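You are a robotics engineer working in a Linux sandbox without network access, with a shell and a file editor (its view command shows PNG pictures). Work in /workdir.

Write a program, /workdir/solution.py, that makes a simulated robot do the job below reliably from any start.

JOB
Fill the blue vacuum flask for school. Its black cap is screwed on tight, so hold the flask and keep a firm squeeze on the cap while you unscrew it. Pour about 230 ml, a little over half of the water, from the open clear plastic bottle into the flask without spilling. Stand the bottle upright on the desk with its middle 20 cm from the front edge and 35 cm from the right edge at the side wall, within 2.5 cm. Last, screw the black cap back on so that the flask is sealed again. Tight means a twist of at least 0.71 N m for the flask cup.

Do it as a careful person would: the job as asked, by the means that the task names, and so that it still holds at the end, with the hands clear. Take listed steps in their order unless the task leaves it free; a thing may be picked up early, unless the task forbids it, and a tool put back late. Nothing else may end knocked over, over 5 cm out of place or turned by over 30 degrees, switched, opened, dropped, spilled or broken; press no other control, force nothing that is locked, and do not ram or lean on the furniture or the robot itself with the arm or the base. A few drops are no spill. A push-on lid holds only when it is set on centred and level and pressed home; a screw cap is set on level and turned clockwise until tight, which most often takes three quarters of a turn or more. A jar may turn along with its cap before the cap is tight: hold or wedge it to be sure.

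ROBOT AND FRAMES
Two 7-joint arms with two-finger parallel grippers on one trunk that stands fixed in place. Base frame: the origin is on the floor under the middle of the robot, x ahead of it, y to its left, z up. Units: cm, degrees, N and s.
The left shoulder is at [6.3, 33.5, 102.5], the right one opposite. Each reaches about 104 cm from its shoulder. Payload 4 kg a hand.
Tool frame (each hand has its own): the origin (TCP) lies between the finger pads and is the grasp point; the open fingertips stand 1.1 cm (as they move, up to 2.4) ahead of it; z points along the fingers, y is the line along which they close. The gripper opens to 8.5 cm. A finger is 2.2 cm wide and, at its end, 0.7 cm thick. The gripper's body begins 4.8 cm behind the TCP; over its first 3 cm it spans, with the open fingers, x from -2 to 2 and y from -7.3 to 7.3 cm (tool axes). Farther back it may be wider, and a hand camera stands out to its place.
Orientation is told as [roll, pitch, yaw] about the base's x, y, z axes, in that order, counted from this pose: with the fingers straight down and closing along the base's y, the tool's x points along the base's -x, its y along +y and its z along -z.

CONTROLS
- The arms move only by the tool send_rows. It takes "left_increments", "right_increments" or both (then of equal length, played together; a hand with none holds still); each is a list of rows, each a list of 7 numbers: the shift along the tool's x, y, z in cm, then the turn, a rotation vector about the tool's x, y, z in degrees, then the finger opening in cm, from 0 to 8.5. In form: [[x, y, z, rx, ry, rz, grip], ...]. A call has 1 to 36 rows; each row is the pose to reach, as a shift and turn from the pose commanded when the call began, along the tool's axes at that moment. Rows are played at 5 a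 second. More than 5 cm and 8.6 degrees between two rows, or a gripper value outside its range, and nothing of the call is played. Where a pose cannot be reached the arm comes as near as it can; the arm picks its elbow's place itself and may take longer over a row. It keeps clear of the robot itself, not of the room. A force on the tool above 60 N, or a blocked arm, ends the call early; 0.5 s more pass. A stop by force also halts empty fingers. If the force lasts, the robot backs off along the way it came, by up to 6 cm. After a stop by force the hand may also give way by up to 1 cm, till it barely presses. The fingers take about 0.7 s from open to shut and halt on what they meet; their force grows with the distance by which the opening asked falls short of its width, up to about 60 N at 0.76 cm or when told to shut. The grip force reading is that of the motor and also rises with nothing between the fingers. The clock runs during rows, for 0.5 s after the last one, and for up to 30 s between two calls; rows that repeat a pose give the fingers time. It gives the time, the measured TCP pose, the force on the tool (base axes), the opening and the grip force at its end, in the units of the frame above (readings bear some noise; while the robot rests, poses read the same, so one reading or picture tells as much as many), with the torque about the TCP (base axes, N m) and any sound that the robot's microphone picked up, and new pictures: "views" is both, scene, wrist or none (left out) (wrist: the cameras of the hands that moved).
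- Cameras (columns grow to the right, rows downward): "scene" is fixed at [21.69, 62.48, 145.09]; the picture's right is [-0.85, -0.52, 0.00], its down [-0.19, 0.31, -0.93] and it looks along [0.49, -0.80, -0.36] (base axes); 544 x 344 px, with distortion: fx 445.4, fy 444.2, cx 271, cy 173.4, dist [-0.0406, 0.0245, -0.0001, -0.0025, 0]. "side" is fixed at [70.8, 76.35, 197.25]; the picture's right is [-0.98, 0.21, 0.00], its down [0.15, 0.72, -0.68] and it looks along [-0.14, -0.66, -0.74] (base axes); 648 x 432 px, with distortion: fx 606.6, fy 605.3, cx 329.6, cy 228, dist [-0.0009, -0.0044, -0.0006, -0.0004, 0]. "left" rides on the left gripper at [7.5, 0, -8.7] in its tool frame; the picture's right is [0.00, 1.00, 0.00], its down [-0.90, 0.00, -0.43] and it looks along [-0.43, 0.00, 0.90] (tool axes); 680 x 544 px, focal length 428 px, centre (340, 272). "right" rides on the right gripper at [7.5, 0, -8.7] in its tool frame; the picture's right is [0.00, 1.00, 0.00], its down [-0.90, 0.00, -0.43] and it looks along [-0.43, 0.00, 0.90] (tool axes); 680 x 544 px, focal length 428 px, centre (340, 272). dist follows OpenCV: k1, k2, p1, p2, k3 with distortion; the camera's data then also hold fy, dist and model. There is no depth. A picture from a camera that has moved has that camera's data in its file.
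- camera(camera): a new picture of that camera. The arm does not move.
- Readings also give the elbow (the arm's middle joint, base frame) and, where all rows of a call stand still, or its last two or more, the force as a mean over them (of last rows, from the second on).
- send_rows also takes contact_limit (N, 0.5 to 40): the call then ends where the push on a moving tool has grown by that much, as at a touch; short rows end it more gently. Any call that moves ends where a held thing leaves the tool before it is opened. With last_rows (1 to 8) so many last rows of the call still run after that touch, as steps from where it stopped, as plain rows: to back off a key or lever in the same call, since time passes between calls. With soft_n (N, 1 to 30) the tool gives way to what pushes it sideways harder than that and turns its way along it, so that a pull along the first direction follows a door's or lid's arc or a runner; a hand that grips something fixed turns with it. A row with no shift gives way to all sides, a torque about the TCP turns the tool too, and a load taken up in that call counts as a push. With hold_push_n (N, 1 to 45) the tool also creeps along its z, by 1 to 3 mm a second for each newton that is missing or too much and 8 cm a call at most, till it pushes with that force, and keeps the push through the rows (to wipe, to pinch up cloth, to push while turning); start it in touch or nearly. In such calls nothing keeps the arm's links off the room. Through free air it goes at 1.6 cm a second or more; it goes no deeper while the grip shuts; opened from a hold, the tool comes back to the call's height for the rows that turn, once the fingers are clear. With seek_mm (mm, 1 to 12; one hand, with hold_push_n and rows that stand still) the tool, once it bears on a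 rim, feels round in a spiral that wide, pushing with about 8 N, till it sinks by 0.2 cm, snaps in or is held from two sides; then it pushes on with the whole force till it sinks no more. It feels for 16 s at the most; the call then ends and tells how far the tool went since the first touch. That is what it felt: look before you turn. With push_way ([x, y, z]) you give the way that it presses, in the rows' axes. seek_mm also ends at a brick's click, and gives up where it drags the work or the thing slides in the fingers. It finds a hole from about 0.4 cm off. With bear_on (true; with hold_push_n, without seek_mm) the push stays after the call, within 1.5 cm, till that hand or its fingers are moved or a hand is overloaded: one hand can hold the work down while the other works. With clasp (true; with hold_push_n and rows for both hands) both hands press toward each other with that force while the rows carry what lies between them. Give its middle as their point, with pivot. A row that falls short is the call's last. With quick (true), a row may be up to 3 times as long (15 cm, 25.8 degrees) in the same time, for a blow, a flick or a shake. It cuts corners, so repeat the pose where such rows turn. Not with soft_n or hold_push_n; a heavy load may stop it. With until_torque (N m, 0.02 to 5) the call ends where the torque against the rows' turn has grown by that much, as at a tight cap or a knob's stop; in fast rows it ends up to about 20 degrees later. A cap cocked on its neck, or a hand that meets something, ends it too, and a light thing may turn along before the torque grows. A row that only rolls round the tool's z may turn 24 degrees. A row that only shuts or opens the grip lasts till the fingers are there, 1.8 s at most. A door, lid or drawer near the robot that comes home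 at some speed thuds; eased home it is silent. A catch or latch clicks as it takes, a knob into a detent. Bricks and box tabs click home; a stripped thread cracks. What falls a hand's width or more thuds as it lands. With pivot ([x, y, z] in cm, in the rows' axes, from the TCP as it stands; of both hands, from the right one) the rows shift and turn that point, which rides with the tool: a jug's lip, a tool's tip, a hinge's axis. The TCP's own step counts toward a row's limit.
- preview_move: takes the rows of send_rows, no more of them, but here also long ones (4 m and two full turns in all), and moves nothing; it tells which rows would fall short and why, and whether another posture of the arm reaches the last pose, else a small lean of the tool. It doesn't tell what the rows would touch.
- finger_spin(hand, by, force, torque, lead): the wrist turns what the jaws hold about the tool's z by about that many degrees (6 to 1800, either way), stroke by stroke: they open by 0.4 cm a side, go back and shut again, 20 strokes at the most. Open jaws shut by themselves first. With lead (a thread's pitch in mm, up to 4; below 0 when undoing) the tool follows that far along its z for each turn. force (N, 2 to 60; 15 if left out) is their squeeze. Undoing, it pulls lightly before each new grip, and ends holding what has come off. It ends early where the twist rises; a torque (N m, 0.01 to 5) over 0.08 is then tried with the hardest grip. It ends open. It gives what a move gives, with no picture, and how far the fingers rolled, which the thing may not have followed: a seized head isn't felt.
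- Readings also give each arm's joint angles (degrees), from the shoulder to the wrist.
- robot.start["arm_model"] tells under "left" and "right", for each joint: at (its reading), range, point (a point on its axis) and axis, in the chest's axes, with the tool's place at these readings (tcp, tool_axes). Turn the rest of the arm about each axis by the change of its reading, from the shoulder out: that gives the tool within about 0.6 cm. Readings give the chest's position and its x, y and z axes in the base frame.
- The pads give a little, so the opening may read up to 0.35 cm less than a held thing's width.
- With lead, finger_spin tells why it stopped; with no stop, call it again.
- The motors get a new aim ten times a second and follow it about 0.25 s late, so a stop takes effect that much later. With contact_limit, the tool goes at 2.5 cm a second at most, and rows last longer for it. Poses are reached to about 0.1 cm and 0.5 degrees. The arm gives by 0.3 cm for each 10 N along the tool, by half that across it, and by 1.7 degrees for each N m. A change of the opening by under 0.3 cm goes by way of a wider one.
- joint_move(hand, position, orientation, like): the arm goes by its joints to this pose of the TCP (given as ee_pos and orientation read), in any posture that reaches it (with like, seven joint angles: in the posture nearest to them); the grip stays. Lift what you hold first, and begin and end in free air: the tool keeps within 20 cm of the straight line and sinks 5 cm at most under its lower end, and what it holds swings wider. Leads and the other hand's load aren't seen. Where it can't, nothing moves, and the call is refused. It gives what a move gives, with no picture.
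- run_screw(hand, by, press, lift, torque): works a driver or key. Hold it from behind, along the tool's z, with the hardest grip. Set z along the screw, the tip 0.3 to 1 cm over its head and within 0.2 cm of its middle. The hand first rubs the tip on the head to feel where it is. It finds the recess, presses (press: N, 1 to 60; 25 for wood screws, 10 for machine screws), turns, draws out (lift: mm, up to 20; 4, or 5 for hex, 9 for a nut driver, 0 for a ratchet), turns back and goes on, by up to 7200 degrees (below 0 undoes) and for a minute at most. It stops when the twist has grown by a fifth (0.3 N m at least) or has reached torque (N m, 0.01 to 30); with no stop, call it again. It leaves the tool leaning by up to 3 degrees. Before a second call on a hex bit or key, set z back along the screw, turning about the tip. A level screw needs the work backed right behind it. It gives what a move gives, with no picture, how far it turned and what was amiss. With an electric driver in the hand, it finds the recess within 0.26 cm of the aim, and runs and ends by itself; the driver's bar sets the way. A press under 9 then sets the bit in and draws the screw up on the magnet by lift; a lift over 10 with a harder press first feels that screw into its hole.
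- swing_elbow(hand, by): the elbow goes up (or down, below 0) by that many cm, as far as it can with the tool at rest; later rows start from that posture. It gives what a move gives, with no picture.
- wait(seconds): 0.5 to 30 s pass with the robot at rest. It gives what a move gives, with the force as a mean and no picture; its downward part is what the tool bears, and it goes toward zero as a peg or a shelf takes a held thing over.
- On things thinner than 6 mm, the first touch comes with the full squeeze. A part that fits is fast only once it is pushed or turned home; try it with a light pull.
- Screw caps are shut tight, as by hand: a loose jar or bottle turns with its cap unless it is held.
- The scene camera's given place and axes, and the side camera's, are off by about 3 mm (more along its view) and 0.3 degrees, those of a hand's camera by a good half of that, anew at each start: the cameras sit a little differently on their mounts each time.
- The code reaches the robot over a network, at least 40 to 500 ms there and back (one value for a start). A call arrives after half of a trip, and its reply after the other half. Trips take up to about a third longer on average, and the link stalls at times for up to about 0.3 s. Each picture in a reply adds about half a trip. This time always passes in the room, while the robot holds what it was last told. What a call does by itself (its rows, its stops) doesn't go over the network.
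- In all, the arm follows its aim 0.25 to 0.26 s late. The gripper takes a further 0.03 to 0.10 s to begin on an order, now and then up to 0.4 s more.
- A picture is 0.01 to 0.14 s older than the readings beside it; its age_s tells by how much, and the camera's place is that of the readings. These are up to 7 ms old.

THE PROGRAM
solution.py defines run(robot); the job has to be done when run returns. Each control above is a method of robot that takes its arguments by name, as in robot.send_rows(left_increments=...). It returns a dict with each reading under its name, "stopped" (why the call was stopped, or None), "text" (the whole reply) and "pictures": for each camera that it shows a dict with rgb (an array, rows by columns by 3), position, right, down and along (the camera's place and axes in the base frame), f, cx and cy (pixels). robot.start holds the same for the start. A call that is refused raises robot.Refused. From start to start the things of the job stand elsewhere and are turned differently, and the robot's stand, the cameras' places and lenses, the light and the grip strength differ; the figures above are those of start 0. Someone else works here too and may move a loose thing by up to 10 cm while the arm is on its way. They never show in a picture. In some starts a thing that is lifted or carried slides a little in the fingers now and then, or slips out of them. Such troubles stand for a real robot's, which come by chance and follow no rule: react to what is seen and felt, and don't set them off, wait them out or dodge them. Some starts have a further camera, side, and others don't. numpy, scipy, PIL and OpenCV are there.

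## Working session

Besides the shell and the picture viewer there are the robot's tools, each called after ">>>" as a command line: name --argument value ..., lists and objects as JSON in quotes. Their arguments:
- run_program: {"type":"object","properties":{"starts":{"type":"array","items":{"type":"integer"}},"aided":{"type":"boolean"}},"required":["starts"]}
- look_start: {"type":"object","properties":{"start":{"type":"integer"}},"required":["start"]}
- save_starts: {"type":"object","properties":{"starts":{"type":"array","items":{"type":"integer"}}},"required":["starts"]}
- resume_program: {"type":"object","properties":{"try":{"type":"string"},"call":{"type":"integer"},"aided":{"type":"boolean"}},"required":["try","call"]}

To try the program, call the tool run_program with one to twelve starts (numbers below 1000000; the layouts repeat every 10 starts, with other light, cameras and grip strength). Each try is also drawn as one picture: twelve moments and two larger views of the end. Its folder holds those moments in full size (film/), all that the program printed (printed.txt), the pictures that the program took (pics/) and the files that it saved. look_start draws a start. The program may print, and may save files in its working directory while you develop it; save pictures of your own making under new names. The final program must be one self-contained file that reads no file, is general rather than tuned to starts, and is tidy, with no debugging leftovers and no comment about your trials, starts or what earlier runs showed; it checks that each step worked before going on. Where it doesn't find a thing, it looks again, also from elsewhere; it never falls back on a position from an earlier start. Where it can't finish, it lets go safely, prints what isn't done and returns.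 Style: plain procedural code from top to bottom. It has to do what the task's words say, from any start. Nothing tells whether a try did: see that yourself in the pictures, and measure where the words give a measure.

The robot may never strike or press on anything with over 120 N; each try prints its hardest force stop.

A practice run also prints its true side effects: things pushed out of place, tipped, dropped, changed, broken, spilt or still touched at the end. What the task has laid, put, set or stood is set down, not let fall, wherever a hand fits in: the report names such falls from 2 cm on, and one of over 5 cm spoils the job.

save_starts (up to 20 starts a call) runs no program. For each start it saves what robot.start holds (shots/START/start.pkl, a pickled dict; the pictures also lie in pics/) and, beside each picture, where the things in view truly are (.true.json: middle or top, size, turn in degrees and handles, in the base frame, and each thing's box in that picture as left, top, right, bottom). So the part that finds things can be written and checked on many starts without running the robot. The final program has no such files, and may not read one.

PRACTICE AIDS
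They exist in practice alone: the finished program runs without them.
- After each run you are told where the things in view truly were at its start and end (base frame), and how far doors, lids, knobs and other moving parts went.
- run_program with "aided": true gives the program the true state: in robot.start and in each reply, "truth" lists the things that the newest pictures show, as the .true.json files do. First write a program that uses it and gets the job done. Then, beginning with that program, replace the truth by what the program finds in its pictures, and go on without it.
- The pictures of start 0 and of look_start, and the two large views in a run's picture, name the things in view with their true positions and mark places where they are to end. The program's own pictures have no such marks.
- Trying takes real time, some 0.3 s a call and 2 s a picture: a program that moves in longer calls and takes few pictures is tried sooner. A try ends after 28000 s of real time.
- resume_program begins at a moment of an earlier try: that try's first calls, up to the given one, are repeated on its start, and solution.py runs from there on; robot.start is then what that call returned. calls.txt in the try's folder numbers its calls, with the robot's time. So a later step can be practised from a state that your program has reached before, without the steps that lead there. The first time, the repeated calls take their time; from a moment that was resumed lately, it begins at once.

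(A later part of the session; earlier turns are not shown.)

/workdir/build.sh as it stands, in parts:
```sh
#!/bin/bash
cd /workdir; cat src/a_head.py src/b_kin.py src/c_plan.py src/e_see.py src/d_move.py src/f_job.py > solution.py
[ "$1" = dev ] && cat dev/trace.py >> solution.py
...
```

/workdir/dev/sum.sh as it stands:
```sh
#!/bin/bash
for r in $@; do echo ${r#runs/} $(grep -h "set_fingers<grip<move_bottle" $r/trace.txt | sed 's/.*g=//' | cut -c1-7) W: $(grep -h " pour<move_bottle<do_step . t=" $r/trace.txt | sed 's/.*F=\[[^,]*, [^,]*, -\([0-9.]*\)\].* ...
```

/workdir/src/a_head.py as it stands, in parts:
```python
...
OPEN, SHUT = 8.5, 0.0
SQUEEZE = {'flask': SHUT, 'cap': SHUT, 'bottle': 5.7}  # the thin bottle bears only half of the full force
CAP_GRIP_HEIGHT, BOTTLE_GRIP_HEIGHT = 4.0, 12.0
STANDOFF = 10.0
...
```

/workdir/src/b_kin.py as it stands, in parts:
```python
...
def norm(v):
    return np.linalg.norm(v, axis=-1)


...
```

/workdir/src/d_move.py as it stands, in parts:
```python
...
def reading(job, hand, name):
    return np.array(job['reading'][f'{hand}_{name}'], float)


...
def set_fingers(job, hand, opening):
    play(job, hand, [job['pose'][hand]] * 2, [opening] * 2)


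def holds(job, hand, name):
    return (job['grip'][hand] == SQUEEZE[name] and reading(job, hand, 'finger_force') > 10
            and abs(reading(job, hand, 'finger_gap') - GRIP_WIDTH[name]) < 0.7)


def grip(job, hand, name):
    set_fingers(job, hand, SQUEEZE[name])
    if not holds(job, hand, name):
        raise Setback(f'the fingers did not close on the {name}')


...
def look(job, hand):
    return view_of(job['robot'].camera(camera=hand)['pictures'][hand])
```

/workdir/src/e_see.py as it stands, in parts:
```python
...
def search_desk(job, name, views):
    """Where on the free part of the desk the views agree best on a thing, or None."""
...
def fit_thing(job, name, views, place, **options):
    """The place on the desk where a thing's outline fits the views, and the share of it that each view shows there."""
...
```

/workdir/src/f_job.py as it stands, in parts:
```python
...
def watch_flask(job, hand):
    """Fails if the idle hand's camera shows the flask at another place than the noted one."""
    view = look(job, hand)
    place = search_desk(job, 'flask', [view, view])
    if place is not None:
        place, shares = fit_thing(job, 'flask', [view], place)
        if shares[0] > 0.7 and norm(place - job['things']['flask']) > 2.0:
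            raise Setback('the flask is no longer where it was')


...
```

```bash
cd /workdir && cat src/b_kin.py src/c_plan.py
```

```text
# ---------------------------------------------------------------- poses and arms

def norm(v):
    return np.linalg.norm(v, axis=-1)


def unit(v):
    return v / np.maximum(norm(v), 1e-9)[..., None]


def heading(yaw):
    return np.stack([np.cos(np.radians(yaw)), np.sin(np.radians(yaw))], -1)


def at_height(xy, height=0.0):
    xy = np.asarray(xy, float)
    return np.concatenate([xy, np.full((*xy.shape[:-1], 1), DESK_Z + height)], -1)


def spin(axis, angle):
    """Rotation matrices about one axis."""
    k = np.cross(np.eye(3), axis)
    a = np.radians(angle)[..., None, None]
    return np.eye(3) + np.sin(a) * k + (1 - np.cos(a)) * (k @ k)


def pose_at(xy, z, yaw, pitch, tilt=0.0, roll=0.0):
    xy = np.asarray(xy, float)
    return np.stack(np.broadcast_arrays(xy[..., 0], xy[..., 1], z, yaw, pitch, tilt, roll), -1)


def changed(pose, **values):
    pose = pose.copy()
    for name, value in values.items():
        pose[..., ('x', 'y', 'z', 'yaw', 'pitch', 'tilt', 'roll').index(name)] = value
    return pose


def shifted(pose, shift):
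    pose = pose.copy()
    pose[..., :np.shape(shift)[-1]] += shift
    return pose


def load_axes(pose):
    """Axes of a thing that was gripped upright: ahead, left and along its own axis."""
    return spin(UP, pose[..., 3]) @ spin([1, 0, 0], pose[..., 5])


def tool_axes(pose):
    return load_axes(pose) @ spin([0, 1, 0], pose[..., 4]) @ LEVEL_TOOL @ spin(UP, pose[..., 6])


def backed(pose, distance=STANDOFF):
    return shifted(pose, -distance * tool_axes(pose)[..., 2])


def between(start, end, cm, deg):
    """Poses from start (left out) to end, in steps of at most cm and deg."""
    way = end - start
    steps = max(1, int(np.ceil(max(np.max(norm(way[..., :3])) / cm, np.max(np.abs(way[..., 3:]).sum(-1)) / deg))))
    return [start + way * k / steps for k in range(1, steps + 1)]


def cap_frame(place, yaw, lean):
    """Middle and axes of the cap on the desk, with its top leant towards yaw."""
    return at_height(place, CAP_RADIUS if lean == ON_ITS_SIDE else CAP_HEIGHT / 2), spin(UP, yaw) @ spin([0, 1, 0], lean)


def read_arms(start):
    """The arm models in the base frame."""
    chest, axes = np.array(start['chest position']), np.array(start['chest axes'])
    return {hand: {'at': np.array(m['at']), 'range': np.array(m['range']),
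                   'point': chest + np.array(m['point']) @ axes, 'axis': unit(np.array(m['axis']) @ axes),
                   'tcp': chest + np.array(m['tcp']) @ axes, 'tool': (np.array(m['tool_axes']) @ axes).T}
            for hand, m in start['arm_model'].items() if hand in SIDE}


def chain(arm, joints):
    """TCP, tool axes, joint points and joint axes for rows of joint angles."""
    turn, shift = np.tile(np.eye(3), (len(joints), 1, 1)), np.zeros((len(joints), 3))
    points, axes = [], []
    for i in range(7):
        points.append(turn @ arm['point'][i] + shift)
        axes.append(turn @ arm['axis'][i])
        turn = turn @ spin(arm['axis'][i], joints[:, i] - arm['at'][i])
        shift = points[-1] - turn @ arm['point'][i]
    return turn @ arm['tcp'] + shift, turn @ arm['tool'], np.stack(points, 1), np.stack(axes, 1)


def follow(arm, joints, pose):
    """Joint angles after the least joint motion to a nearby pose, and how far short they fall."""
    wanted = tool_axes(pose)
    for _ in range(2):
        tcp, tool, points, axes = chain(arm, joints)
        jacobian = np.concatenate([np.cross(axes, tcp[:, None] - points) / 100, axes], -1)
        error = np.concatenate([(pose[:, :3] - tcp) / 100, np.cross(tool, wanted, axis=1).sum(-1) / 2], -1)
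        damped = jacobian.transpose(0, 2, 1) @ jacobian + 1e-4 * np.eye(6)
        joints = joints + np.degrees((jacobian @ np.linalg.solve(damped, error[..., None]))[..., 0])
    return joints, 100 * norm(error[:, :3]) + 30 * norm(error[:, 3:])


def postures(hand, pose, swivel, flip):
    """Joint angles for poses, with the elbow swung aside from its highest place and the wrist flipped or not."""
    mirror = np.array([1.0, SIDE[hand], 1.0])
    tool = tool_axes(pose) * mirror * mirror[:, None]
    to_wrist = pose[:, :3] * mirror - WRIST_TO_TCP * tool[:, :, 2] - SHOULDER
    span = np.clip(norm(to_wrist), UPPER_ARM - FOREARM + 1, UPPER_ARM + FOREARM - 0.1)[:, None]
    along = unit(to_wrist)
    above = unit(UP - along * along[:, 2:])
    outward = above * heading(swivel)[:, :1] + np.cross(above, along) * heading(swivel)[:, 1:]
    reach = (UPPER_ARM ** 2 - FOREARM ** 2 + span ** 2) / (2 * span)
    elbow = reach * along + np.sqrt(UPPER_ARM ** 2 - reach ** 2) * outward
    upper, fore = unit(elbow), unit(span * along - elbow)
    hinge = unit(np.cross(upper, fore))

    def ball_joint(matrix, flipped):
        bend = np.degrees(np.arccos(np.clip(matrix[:, 2, 2], -1, 1)))
        sign = np.where((matrix[:, 0, 2] < 0) != flipped, -1.0, 1.0)
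        return (np.degrees(np.arctan2(sign * matrix[:, 1, 2], sign * matrix[:, 0, 2])), sign * bend,
                np.degrees(np.arctan2(sign * matrix[:, 2, 1], -sign * matrix[:, 2, 0])))

    q1, q2, q3 = ball_joint(np.stack([np.cross(hinge, upper), hinge, upper], -1), False)
    q5, q6, q7 = ball_joint(np.stack([np.cross(hinge, fore), hinge, fore], 1) @ tool * [-1, -1, 1], flip)
    return np.stack([-q1, q2, q3, np.degrees(np.arccos((upper * fore).sum(-1))), q5, q6, q7], -1)


def arm_balls(arm, joints):
    """Balls (x, y, z, radius) that cover the hand and the arm."""
    tcp, tool, points, _ = chain(arm, joints)
    shoulder, elbow, wrist = points[:, 1:2], points[:, 3:4], points[:, 5:6]
    share = np.array([0.0, 0.2, 0.4, 0.6, 0.8])[:, None]
    centres = np.concatenate([tcp[:, None] + HAND_BALLS[:, :3] @ tool.transpose(0, 2, 1),
                              elbow + (wrist - elbow) * share, shoulder + (elbow - shoulder) * share,
                              shoulder - 12 * UP], 1)
    radii = np.concatenate([HAND_BALLS[:, 3], [7.0, 5.5, 5.0, 5.0, 5.0], [6.5, 5.5, 5.5, 5.5, 5.5], [5.5]])
    return np.concatenate([centres, np.broadcast_to(radii[:, None], (len(joints), len(radii), 1))], -1)


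def load_balls(load, pose):
    """Balls that cover the thing in the hand."""
    sizes = np.array([(-0.7, 4.5)] if load == 'cap' else [(-9.5, 3.6), (-6, 3.5), (-2.5, 3.5), (1, 3.4), (4.5, 2.5), (8, 1.9)])
    axis = load_axes(pose)[:, None, :, 2]
    return np.concatenate([pose[:, None, :3] + axis * sizes[:, :1], np.ones((len(pose), 1, 1)) * sizes[:, 1:]], -1)


# ---------------------------------------------------------------- planning
# A bundle is a dict of arrays with one row for each way of doing a step that is still in the running.

def on_desk(job, xy):
    """Distances from the desk's front edge and from its right edge."""
    return (np.asarray(xy)[..., :2] - job['corner']) @ job['desk_axes'].T


def from_desk(job, depth, across):
    return job['corner'] + np.stack(np.broadcast_arrays(depth, across), -1) @ job['desk_axes']


def gap_to_prism(sideways, above):
    return np.hypot(np.maximum(sideways, 0), np.maximum(above, 0)) + np.minimum(np.maximum(sideways, above), 0)


def gap_between(balls, others):
    a, b = balls[..., :3], others[..., :3]
    square = (a * a).sum(-1)[..., None] + (b * b).sum(-1)[..., None, :] - 2 * a @ np.swapaxes(b, -1, -2)
    return (np.sqrt(np.maximum(square, 0)) - balls[..., 3:] - others[..., None, :, 3]).min((-1, -2))


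def gap_to_room(job, balls, skip=()):
    """How far each set of balls stays from the desk, the wall, the mast and the things."""
    xy, height = balls[..., :2], balls[..., 2] - DESK_Z
    depth, across = np.moveaxis(on_desk(job, xy), -1, 0)
    gaps = [across - 3.0, norm(xy - MAST_XY) - MAST_RADIUS, gap_to_prism(job['free_depth'] - depth, height - CLUTTER_HEIGHT)]
    if 'desk' not in skip:
        gaps.append(height + 1.5)
    for name, place in job['things'].items():
        if name not in skip:
            distance = norm(xy - place)
            gaps += [gap_to_prism(distance - radius, height - top) for radius, top in BULK[name]]
    return (np.min(gaps, 0) - balls[..., 3]).min(-1)


def joint_room(arm, joints):
    """The joints' distance from their limits, on the scale of a gap in cm."""
    low = np.maximum(arm['range'][:, 0], [-180, -180, -180, 14, -180, -180, -180])
    return np.minimum(joints - low, arm['range'][:, 1] - joints).min(-1) / 3


def rows_of(bundle, index):
    return {name: values[index] for name, values in bundle.items()}


def redraw(job, bundle, count, **ranges):
    """Multiplies the more promising ways and gives each new values drawn from the ranges."""
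    size = len(bundle['cost'])
    if size:
        weight = 1 / (3 + bundle['cost'] - bundle['cost'].min())
        bundle = rows_of(bundle, job['dice'].choice(size, count, p=weight / weight.sum()))
    return {**bundle, **{name: job['dice'].uniform(low, high, count if size else 0) for name, (low, high) in ranges.items()}}


def fresh_bundle(job, hand, count):
    """Ways for one hand while the other stays where it is."""
    other = arm_balls(job['arms'][OTHER[hand]], joints_now(job, OTHER[hand]))
    return {'cost': np.zeros(count), 'other': np.repeat(other, count, 0)}


def enter(job, hand, bundle, pose):
    """Starts each way at its pose in some posture, if the arm gets there freely from where it is."""
    arm, count = job['arms'][hand], len(pose)
    joints = postures(hand, pose, job['dice'].uniform(-50, 50, count), job['dice'].random(count) < 0.3)
    joints, short = follow(arm, joints, pose)
    bundle = rows_of({**bundle, 'pose': pose, 'joints': joints, 'posture': joints}, (short < 1) & (joint_room(arm, joints) > 2))
    return check_swing(job, hand, bundle)


def check_swing(job, hand, bundle):
    """Keeps the ways whose last posture and the arm's present one are freely joined by a swing of the joints."""
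    arm, now, joints = job['arms'][hand], joints_now(job, hand), bundle['joints']
    start, end, room = chain(arm, now)[0], bundle['pose'][:, :3], 9.0
    for share in np.linspace(0.1, 1, 10):
        posture = now + (joints - now) * share
        balls, tcp = arm_balls(arm, posture), chain(arm, posture)[0]
        room = np.minimum(room, np.min([gap_to_room(job, balls), gap_between(balls, bundle['other']),
                                        19 - norm(tcp - start - (end - start) * share),
                                        tcp[:, 2] - np.minimum(start[:, 2], end[:, 2]) + 5], 0))
    cost = bundle['cost'] + np.maximum(5 - room, 0) ** 2 + np.abs(joints - now).max(-1) / 60
    return rows_of({**bundle, 'cost': cost}, room > 1.5)


def extend(job, hand, bundle, poses, skip=(), load=None, load_skip=()):
    """Carries each way on through the poses; drops those that come too near anything and prices the rest."""
    if not len(bundle['cost']):
        return bundle
    arm, joints, at = job['arms'][hand], bundle['joints'], bundle['pose']
    room, rush = np.full(len(joints), 9.0), np.zeros(len(joints))
    for key in poses:
        for pose in between(at, key, 5.0, 14.0):
            moved, short = follow(arm, joints, pose)
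            rush = np.maximum(rush, np.abs(moved - joints).max(-1))
            joints = moved
            balls = arm_balls(arm, joints)
            gaps = [room, gap_to_room(job, balls, (*skip, load)), gap_between(balls, bundle['other']) - 0.5,
                    joint_room(arm, joints), np.where(short < 2.5, 9, 0)]
            if load:
                balls = load_balls(load, pose)
                gaps += [gap_to_room(job, balls, (*load_skip, load, 'desk')), gap_between(balls, bundle['other'])]
            room = np.min(gaps, 0)
        at = key
    cost = bundle['cost'] + np.maximum(5 - room, 0) ** 2 + np.maximum(rush - 20, 0) / 2
    return rows_of({**bundle, 'pose': at, 'joints': joints, 'cost': cost}, (room > job['least_gap']) & (rush < 45))


def best_way(bundles):
    """The cheapest way over both hands, as one row with its hand; None if there is none."""
    ways = [{**rows_of(b, np.argmin(b['cost'])), 'hand': hand} for hand, b in bundles.items() if len(b['cost'])]
    return min(ways, key=lambda way: way['cost'], default=None)


def side_grasp(xy, z, yaw, pitch, look_pitch):
    """Entry, standoff and grasp for taking an upright thing from the side."""
    grasp = pose_at(xy, z, yaw, pitch)
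    return changed(backed(grasp), z=TRAVEL_Z, pitch=look_pitch), backed(grasp), grasp


def hold_poses(flask, way):
    return side_grasp(flask, DESK_Z + way['hold_height'], way['hold_yaw'], way['hold_pitch'], way['hold_look'])


def cap_poses(flask, way):
    """Entry, standoff and grasp for the cap on the flask, at the anticlockwise end of a stroke."""
    grasp = pose_at(flask, DESK_Z + CAP_SEAT + CAP_GRIP_HEIGHT, way['cap_yaw'], way['cap_pitch'])
    return changed(backed(grasp), z=TRAVEL_Z), backed(grasp), grasp


def spot_pose(spot, way):
    return pose_at(spot, DESK_Z + CAP_GRIP_HEIGHT, way['spot_yaw'], way['cap_pitch'])


def plan_hold(job, holder, count):
    flask = job['things']['flask']
    ways = redraw(job, fresh_bundle(job, holder, 1), count, hold_yaw=(-100, 100), hold_pitch=(4, 24),
                  hold_height=(8, 12), hold_look=(18, 40))
    ways = enter(job, holder, ways, hold_poses(flask, ways)[0])
    ways = extend(job, holder, ways, hold_poses(flask, ways)[1:2])
    ways = extend(job, holder, ways, hold_poses(flask, ways)[2:], skip=['flask'])
    if len(ways['cost']):
        ways['hold_posture'], ways['other'] = ways['posture'], arm_balls(job['arms'][holder], ways['joints'])
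    return ways


def plan_cap(job, hand, count):
    """Ways for one hand to turn the cap and move it between flask and desk while the other holds the flask."""
    flask = job['things']['flask']
    ways = redraw(job, plan_hold(job, OTHER[hand], count), 2 * count, cap_yaw=(-70, 130), cap_pitch=(36, 80), stroke=(45, 100))
    if not len(ways['cost']):
        return ways
    ways['cost'] = ways['cost'] + 400 / ways['stroke']
    ways = enter(job, hand, ways, cap_poses(flask, ways)[0])
    _, near, grasp = cap_poses(flask, ways)
    swung = changed(grasp, yaw=ways['cap_yaw'] - ways['stroke'])
    ways = extend(job, hand, ways, [near, grasp, swung, grasp, changed(grasp, z=CAP_CARRY_Z)], skip=['flask'])
    ways = redraw(job, ways, 4 * count, spot_yaw=(-100, 100))
    if 'cap' in job['things']:
        ways['spot'] = np.tile(job['things']['cap'], (len(ways['cost']), 1))
    else:
        ways = with_free_spots(job, ways)
    ways['cost'] = ways['cost'] + np.abs(ways['spot_yaw'] - ways['cap_yaw']) / 40
    ways = rows_of(ways, np.argsort(ways['cost'])[:count])
    down = spot_pose(ways['spot'], ways)
    ways = extend(job, hand, ways, [changed(down, z=CAP_CARRY_Z), down], load='cap', load_skip=['flask'])
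    near = backed(spot_pose(ways['spot'], ways))
    return check_swing(job, hand, extend(job, hand, ways, [near, changed(near, z=TRAVEL_Z)], skip=['cap']))


def with_free_spots(job, ways):
    """Gives each way a place for the cap near the flask, and keeps those that have room there."""
    count = len(ways['cost'])
    distance = job['dice'].uniform(12, 30, count)
    spots = job['things']['flask'] + heading(job['dice'].uniform(0, 360, count)) * distance[:, None]
    depth, across = np.moveaxis(on_desk(job, spots), -1, 0)
    balls = np.concatenate([at_height(spots, 4.0), np.full((count, 1), 5.0)], -1)[:, None]
    room = np.min([depth - 6, across - 20, gap_to_room(job, balls, ['desk', 'cap']), norm(spots - job['goal']) - 12,
                   norm(spots - job['things']['bottle']) - 10], 0)
    return rows_of({**ways, 'spot': spots, 'cost': ways['cost'] + np.maximum(6 - room, 0) + distance / 6}, room > 2)


def across_cap(place, yaw, pitch, tilt, back, rise):
    """Entry, standoff and grasp for a cap on the desk, however it lies."""
    grasp = backed(pose_at(place, DESK_Z + CAP_RADIUS, yaw, pitch, tilt), 0.7)
    return shifted(backed(grasp), np.stack([-back, 0 * back, rise], -1)), backed(grasp), grasp


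def pick_poses(place, way):
    return across_cap(place, way['pick_yaw'], way['pick_pitch'], way['pick_tilt'], way['pick_back'], way['pick_rise'])


def put_poses(way):
    return across_cap(way['spot'], way['pick_yaw'] + way['twist'], way['pick_pitch'] + way['tip'], way['put_tilt'],
                      way['put_back'], way['put_rise'])


def plan_righting(job, hand, count):
    """Ways for one hand to bring the cap to a free place, turned as far towards upright as one grasp allows."""
    place, (yaw, lean) = job['things']['cap'], job['cap_lie']
    lying = lean == ON_ITS_SIDE
    roomy = {**job, 'free_depth': max(job['free_depth'], on_desk(job, place)[0] + 10)}
    if job['least_gap'] < 1:
        roomy['things'] = {name.replace('mug', 'mug without handle'): xy for name, xy in job['things'].items()}
    ways = redraw(job, fresh_bundle(job, hand, 1), 3 * count, pick_yaw=(-180, 180), pick_pitch=(15, 165),
                  pick_tilt=(-25 * lying, 25 * lying), pick_back=(0, 20), pick_rise=(3, 30))
    if lying:
        ways['pick_yaw'] = yaw + 180 * (ways['pick_yaw'] > 0)
    ways = enter(job, hand, ways, pick_poses(place, ways)[0])
    ways = extend(roomy, hand, ways, pick_poses(place, ways)[1:2])
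    ways = extend(roomy, hand, ways, pick_poses(place, ways)[2:], skip=['cap'])
    ways = with_free_spots(job, redraw(job, ways, 20 * count, twist=(-200, 200), tip=(-1.5, 1.5), put_tilt=(-25, 25),
                                       put_back=(0, 20), put_rise=(3, 30), lift=(-3, 26), bow=(-12, 12)))
    ways['tip'] = 90 * np.round(ways['tip'])
    ways['put_tilt'] = ways['put_tilt'] * ((ways['tip'] == 0) == lying)
    top, put = cap_frame(place, yaw, lean)[1][:, 2], put_poses(ways)[2]
    new_top = (tool_axes(put) @ (top @ tool_axes(ways['pose']))[..., None])[..., 0]
    near_edge = np.maximum(14 - on_desk(job, carry_poses(ways['pose'], put, ways['lift'], ways['bow'])[1])[:, 0], 0)
    ways['cost'] = (ways['cost'] + 100 * (1 - new_top[:, 2]) + 30 * new_top[:, 0] + near_edge + ways['lift'] + 3
                    + carry_cost(ways['pose'], put, ways['lift'], ways['bow']))
    ways = rows_of(ways, (new_top[:, 2] > max(top[2], 0) - 0.5) & (np.abs(put[:, 4] - 90) < 78))
    ways = extend(roomy, hand, ways, carry_poses(ways['pose'], put_poses(ways)[2], ways['lift'], ways['bow']), load='cap')
    return check_swing(job, hand, extend(job, hand, ways, put_poses(ways)[1::-1], skip=['cap']))


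def bottle_poses(bottle, way):
    return side_grasp(bottle, DESK_Z + BOTTLE_GRIP_HEIGHT, way['bottle_yaw'], way['bottle_pitch'], way['bottle_look'])


def goal_poses(goal, way):
    return side_grasp(goal, DESK_Z + BOTTLE_GRIP_HEIGHT, way['goal_yaw'], way['bottle_pitch'], way['bottle_look'])


def pour_pose(flask, way, tilt, mouth=(BOTTLE_HEIGHT - BOTTLE_GRIP_HEIGHT) * UP):
    """The pose that tilts the bottle with its lip over the flask; mouth is given from the TCP in the load's axes."""
    side = np.sign(way['pour_side'])
    aside = np.interp(tilt, [0, 25, 50, 65], [13.5, 7.5, 2.5, 0.8])
    height = np.interp(tilt, [0, 50, 65, 78], [4.5, 4.5, 3.0, 2.0])
    lip = flask - heading(way['pour_yaw'] + 90 * side) * aside
    pose = pose_at(lip, DESK_Z + FLASK_RIM + height, way['pour_yaw'], way['bottle_pitch'], -side * tilt)
    lip_from_tcp = np.array(mouth) + np.multiply.outer(side, [0, LIP_RADIUS, 0])
    return shifted(pose, -(load_axes(pose) @ lip_from_tcp[..., None])[..., 0])


def carry_poses(start, end, lift, bow):
    """Up, across in a bow and down again."""
    z = np.maximum(np.maximum(start[..., 2], end[..., 2]), DESK_Z + BOTTLE_GRIP_HEIGHT + lift)
    way = (end - start)[..., :2]
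    middle = shifted((start + end) / 2, unit(way)[..., ::-1] * [-1, 1] * np.asarray(bow)[..., None])
    return [changed(start, z=z), changed(middle, z=z), changed(end, z=z), end]


def carry_cost(start, end, lift, bow):
    return (norm((end - start)[..., :2]) + np.abs(bow) + np.abs(end - start)[..., 3] / 2) / 15 + lift / 4


def plan_bottle(job, hand, count, pouring):
    """Ways for one hand to take the bottle, pour if that is still to do, and stand it at the goal."""
    flask, bottle, goal = job['things']['flask'], job['things']['bottle'], job['goal']
    ways = redraw(job, fresh_bundle(job, hand, 1), count, bottle_yaw=(-100, 100), bottle_pitch=(0, 14), bottle_look=(18, 40))
    ways = enter(job, hand, ways, bottle_poses(bottle, ways)[0])
    ways = extend(job, hand, ways, bottle_poses(bottle, ways)[1:2])
    ways = extend(job, hand, ways, bottle_poses(bottle, ways)[2:], skip=['bottle'])
    if pouring:
        ways = redraw(job, ways, 2 * count, pour_yaw=(-70, 70), pour_side=(-1, 1), lift_in=(5, 32), bow_in=(-16, 16))
        ways['pour_yaw'] = ways['pour_yaw'] + ways['bottle_yaw']
        ways['cost'] = ways['cost'] + carry_cost(ways['pose'], pour_pose(flask, ways, 0), ways['lift_in'], ways['bow_in'])
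        ways = extend(job, hand, ways, carry_poses(ways['pose'], pour_pose(flask, ways, 0), ways['lift_in'], ways['bow_in']), load='bottle')
        ways = extend(job, hand, ways, [pour_pose(flask, ways, tilt) for tilt in (25, 50, 75, 100, 75, 50, 25, 0)],
                      skip=['flask'], load='bottle', load_skip=['flask'])
    ways = redraw(job, ways, 2 * count, goal_yaw=(-70, 70), lift_out=(5, 32), bow_out=(-16, 16))
    ways['goal_yaw'] = ways['goal_yaw'] + ways['pose'][:, 3]
    stand = goal_poses(goal, ways)[2]
    ways['cost'] = ways['cost'] + carry_cost(ways['pose'], stand, ways['lift_out'], ways['bow_out'])
    ways = extend(job, hand, ways, carry_poses(ways['pose'], stand, ways['lift_out'], ways['bow_out']), load='bottle')
    return check_swing(job, hand, extend(job, hand, ways, goal_poses(goal, ways)[1::-1], skip=['bottle']))


def plan(job, what, planner, *details):
    """The best way by either hand, searching more widely and accepting narrower gaps only when needed."""
    found = []
    for count, gap, good_enough in ((400, 1.2, 22), (900, 1.0, 55), (2000, 0.3, np.inf)):
        job['least_gap'] = gap
        way = best_way({hand: planner(job, hand, count, *details) for hand in SIDE})
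        found += [way] if way else []
        if found and min(way['cost'] for way in found) < good_enough:
            way = min(found, key=lambda way: way['cost'])
            job['worker'] = way['hand']
            return way
    raise Stuck(f'there is no free way to {what}')
```

```bash
cd /workdir && dev/sum.sh runs/025* ; ls dev; grep -h "set_fingers<grip<move_bottle" runs/01[6-9]*/trace.txt | sed 's/.*g=//' | cut -c1-8 | tr '\n' ' '; cat dev/t_watch.py
```

```text
025_start102 6.12/24 W: 4.12 2.51 1.98 1.97 seat1
025_start106 6.12/27 W: 4.11 2.5 2.12 2.02 1.84 1.79 seat2
025_start11 6.02/23 6.02/22 W: 4.16 2.6 2.13 1.9 1.86 seat1
025_start119 6.05/26 W: 4.09 2.28 1.89 1.93 seat2
025_start300 6.15/20 W: 4.12 2.27 2.06 2.01 1.68 1.8 seat3
025_start303 5.97/19 W: 4.07 2.4 2.01 1.83 1.76 seat1
025_start304 5.96/20 W: 4.13 2.58 2.0 2.04 seat1
025_start305 5.99/15 5.97/15 W: 4.1 2.5 2.06 1.73 1.77 seat1
025_start307 6.12/25 W: 4.24 2.46 2.12 1.98 seat3
025_start308 6.06/24 W: 4.12 2.37 2.09 1.94 1.87 seat1
025_start309 6.07/23 W: 4.14 2.55 1.95 1.98 seat1
025_start311 6.03/14 W: 4.1 2.4 2.08 1.91 1.83 seat2
cycle.py
e1.py
e2.py
e3.py
e3b.py
e4.py
e5.py
e6.py
e7.py
lib.py
mont.py
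poured.py
r_survey.py
src_016
src_018
sum.sh
t_hand.py
t_ik.py
t_lie.py
t_lie2.py
t_lie3.py
t_moved.py
t_neck.py
t_plan.py
t_plan2.py
t_right.py
t_right2.py
t_ring.py
t_ring2.py
t_see.py
t_start.py
t_start2.py
t_sv.py
t_watch.py
trace.py
vlib.py
xlib.py
5.99/45  5.8/45 [ 5.79/49  5.87/43  5.65/44 5.51/48 5.8/47 5.72/52 5.95/50 5.82/45 5.68/46  5.63/54 5.61/47 5.51/59 5.55/54 5.98/46 5.91/50 5.8/52 5.6/50 5.92/50 exec(open('/workdir/dev/lib.py').read())
ims=[]; rng=np.random.default_rng(0)
for run in sorted(glob.glob(sys.argv[1])):
    s=int(run.split('start')[1]); L=LAY[s%10]; job={'corner':np.array(L[2:4],float),'desk_axes':np.eye(2),'things':{}}
    for who,f,tr in pics_of(run):
        if not who.startswith('watch'): continue
        pic=loadpic(f); v=view_of(pic); p=search_desk(job,'flask',[v,v]); true=np.array(L[0],float)
        o=f"{s} at noted {likeness('flask',v,true[None])[0]:.2f} {fit_thing(job,'flask',[v],true,reach=1.0)[1][0]:.2f}"
        if p is not None:
            p,sh=fit_thing(job,'flask',[v],p); o+=f' found {norm(p-true):.1f}/{sh[0]:.2f}'
        o+=' | shifted '+' '.join(f"{fit_thing(job,'flask',[v],true+7*heading(a),reach=1.0)[1][0]:.2f}" for a in range(0,360,60))
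        print(o)
        if s in (305,11): ims.append(pic['rgb'][::2,::2])
sheet(ims,4)
```

```bash
cd /workdir && cp -r src dev/src_025 && python - <<'E'
import re
def sub(f,a,b):
    s=open(f).read(); assert s.count(a)==1,(f,a,s.count(a)); open(f,'w').write(s.replace(a,b))
sub('src/a_head.py',"SQUEEZE = {'flask': SHUT, 'cap': SHUT, 'bottle': 5.7}  # the thin bottle bears only half of the full force\n",
"SQUEEZES = {'flask': [SHUT], 'cap': [SHUT], 'bottle': [5.7, 5.35]}  # the thin bottle bears only half of the full force\nFIRM_GRIP = 17.0\n")
sub('src/d_move.py',"job['grip'][hand] == SQUEEZE[name] and","job['grip'][hand] in SQUEEZES[name] and")
sub('src/d_move.py',"""    set_fingers(job, hand, SQUEEZE[name])
    if not holds""","""    for opening in SQUEEZES[name]:
        set_fingers(job, hand, opening)
        if reading(job, hand, 'finger_force') > FIRM_GRIP:
            break
    if not holds""")
sub('src/f_job.py','''    """Fails if the idle hand's camera shows the flask at another place than the noted one."""
    view = look(job, hand)
    place = search_desk(job, 'flask', [view, view])
    if place is not None:
        place, shares = fit_thing(job, 'flask', [view], place)
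        if shares[0] > 0.7 and norm(place - job['things']['flask']) > 2.0:
''','''    """Fails if the idle hand's camera shows the flask clearly at another place and not at the noted one."""
    view, noted = look(job, hand), job['things']['flask']
    place = search_desk(job, 'flask', [view, view])
    if place is not None and not fit_thing(job, 'flask', [view], noted, reach=1.0)[1][0] > 0.3:
        place, shares = fit_thing(job, 'flask', [view], place)
        if shares[0] > 0.85 and norm(place - noted) > 2.0:
''')
E
./build.sh dev; python dev/t_watch.py 'runs/025*'
```

```text
1335 solution.py
102 at noted 0.77 0.94 found 0.2/0.94 | shifted 0.03 0.01 0.04 0.00 0.08 0.11
106 at noted 0.93 0.74 found 0.0/0.74 | shifted 0.05 0.02 0.03 0.04 0.02 0.06
11 at noted 0.43 0.98 found 1.7/0.76 | shifted 0.00 0.57 0.05 0.00 0.15 0.00
11 at noted 1.00 1.00 found 0.6/1.00 | shifted 0.00 0.00 1.00 0.00 0.02 0.82
119 at noted 0.93 0.94 found 0.5/0.94 | shifted 0.73 0.07 0.10 0.13 0.00 0.03
300 at noted 1.00 1.00 found 0.6/1.00 | shifted 0.03 0.00 0.14 0.00 0.00 0.05
303 at noted 0.95 0.98 found 0.4/0.99 | shifted 0.00 0.82 0.00 0.00 0.74 0.00
304 at noted 0.92 0.76 found 0.4/0.77 | shifted 0.13 0.02 0.00 0.09 0.02 0.05
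305 at noted 0.55 0.46 found 5.2/0.70 | shifted 0.17 0.69 0.14 0.06 0.10 0.01
305 at noted 1.00 0.92 found 0.2/0.92 | shifted 0.44 0.01 0.00 0.19 0.00 0.01
307 at noted nan nan | shifted nan nan nan nan nan nan
308 at noted 1.00 0.92 found 0.2/0.93 | shifted 0.06 0.01 0.03 0.18 0.00 0.01
309 at noted 1.00 0.92 found 0.1/0.92 | shifted 0.43 0.08 0.10 0.12 0.00 0.02
311 at noted 0.93 1.00 found 0.8/1.00 | shifted 0.01 0.00 0.19 0.00 0.01 0.83
```

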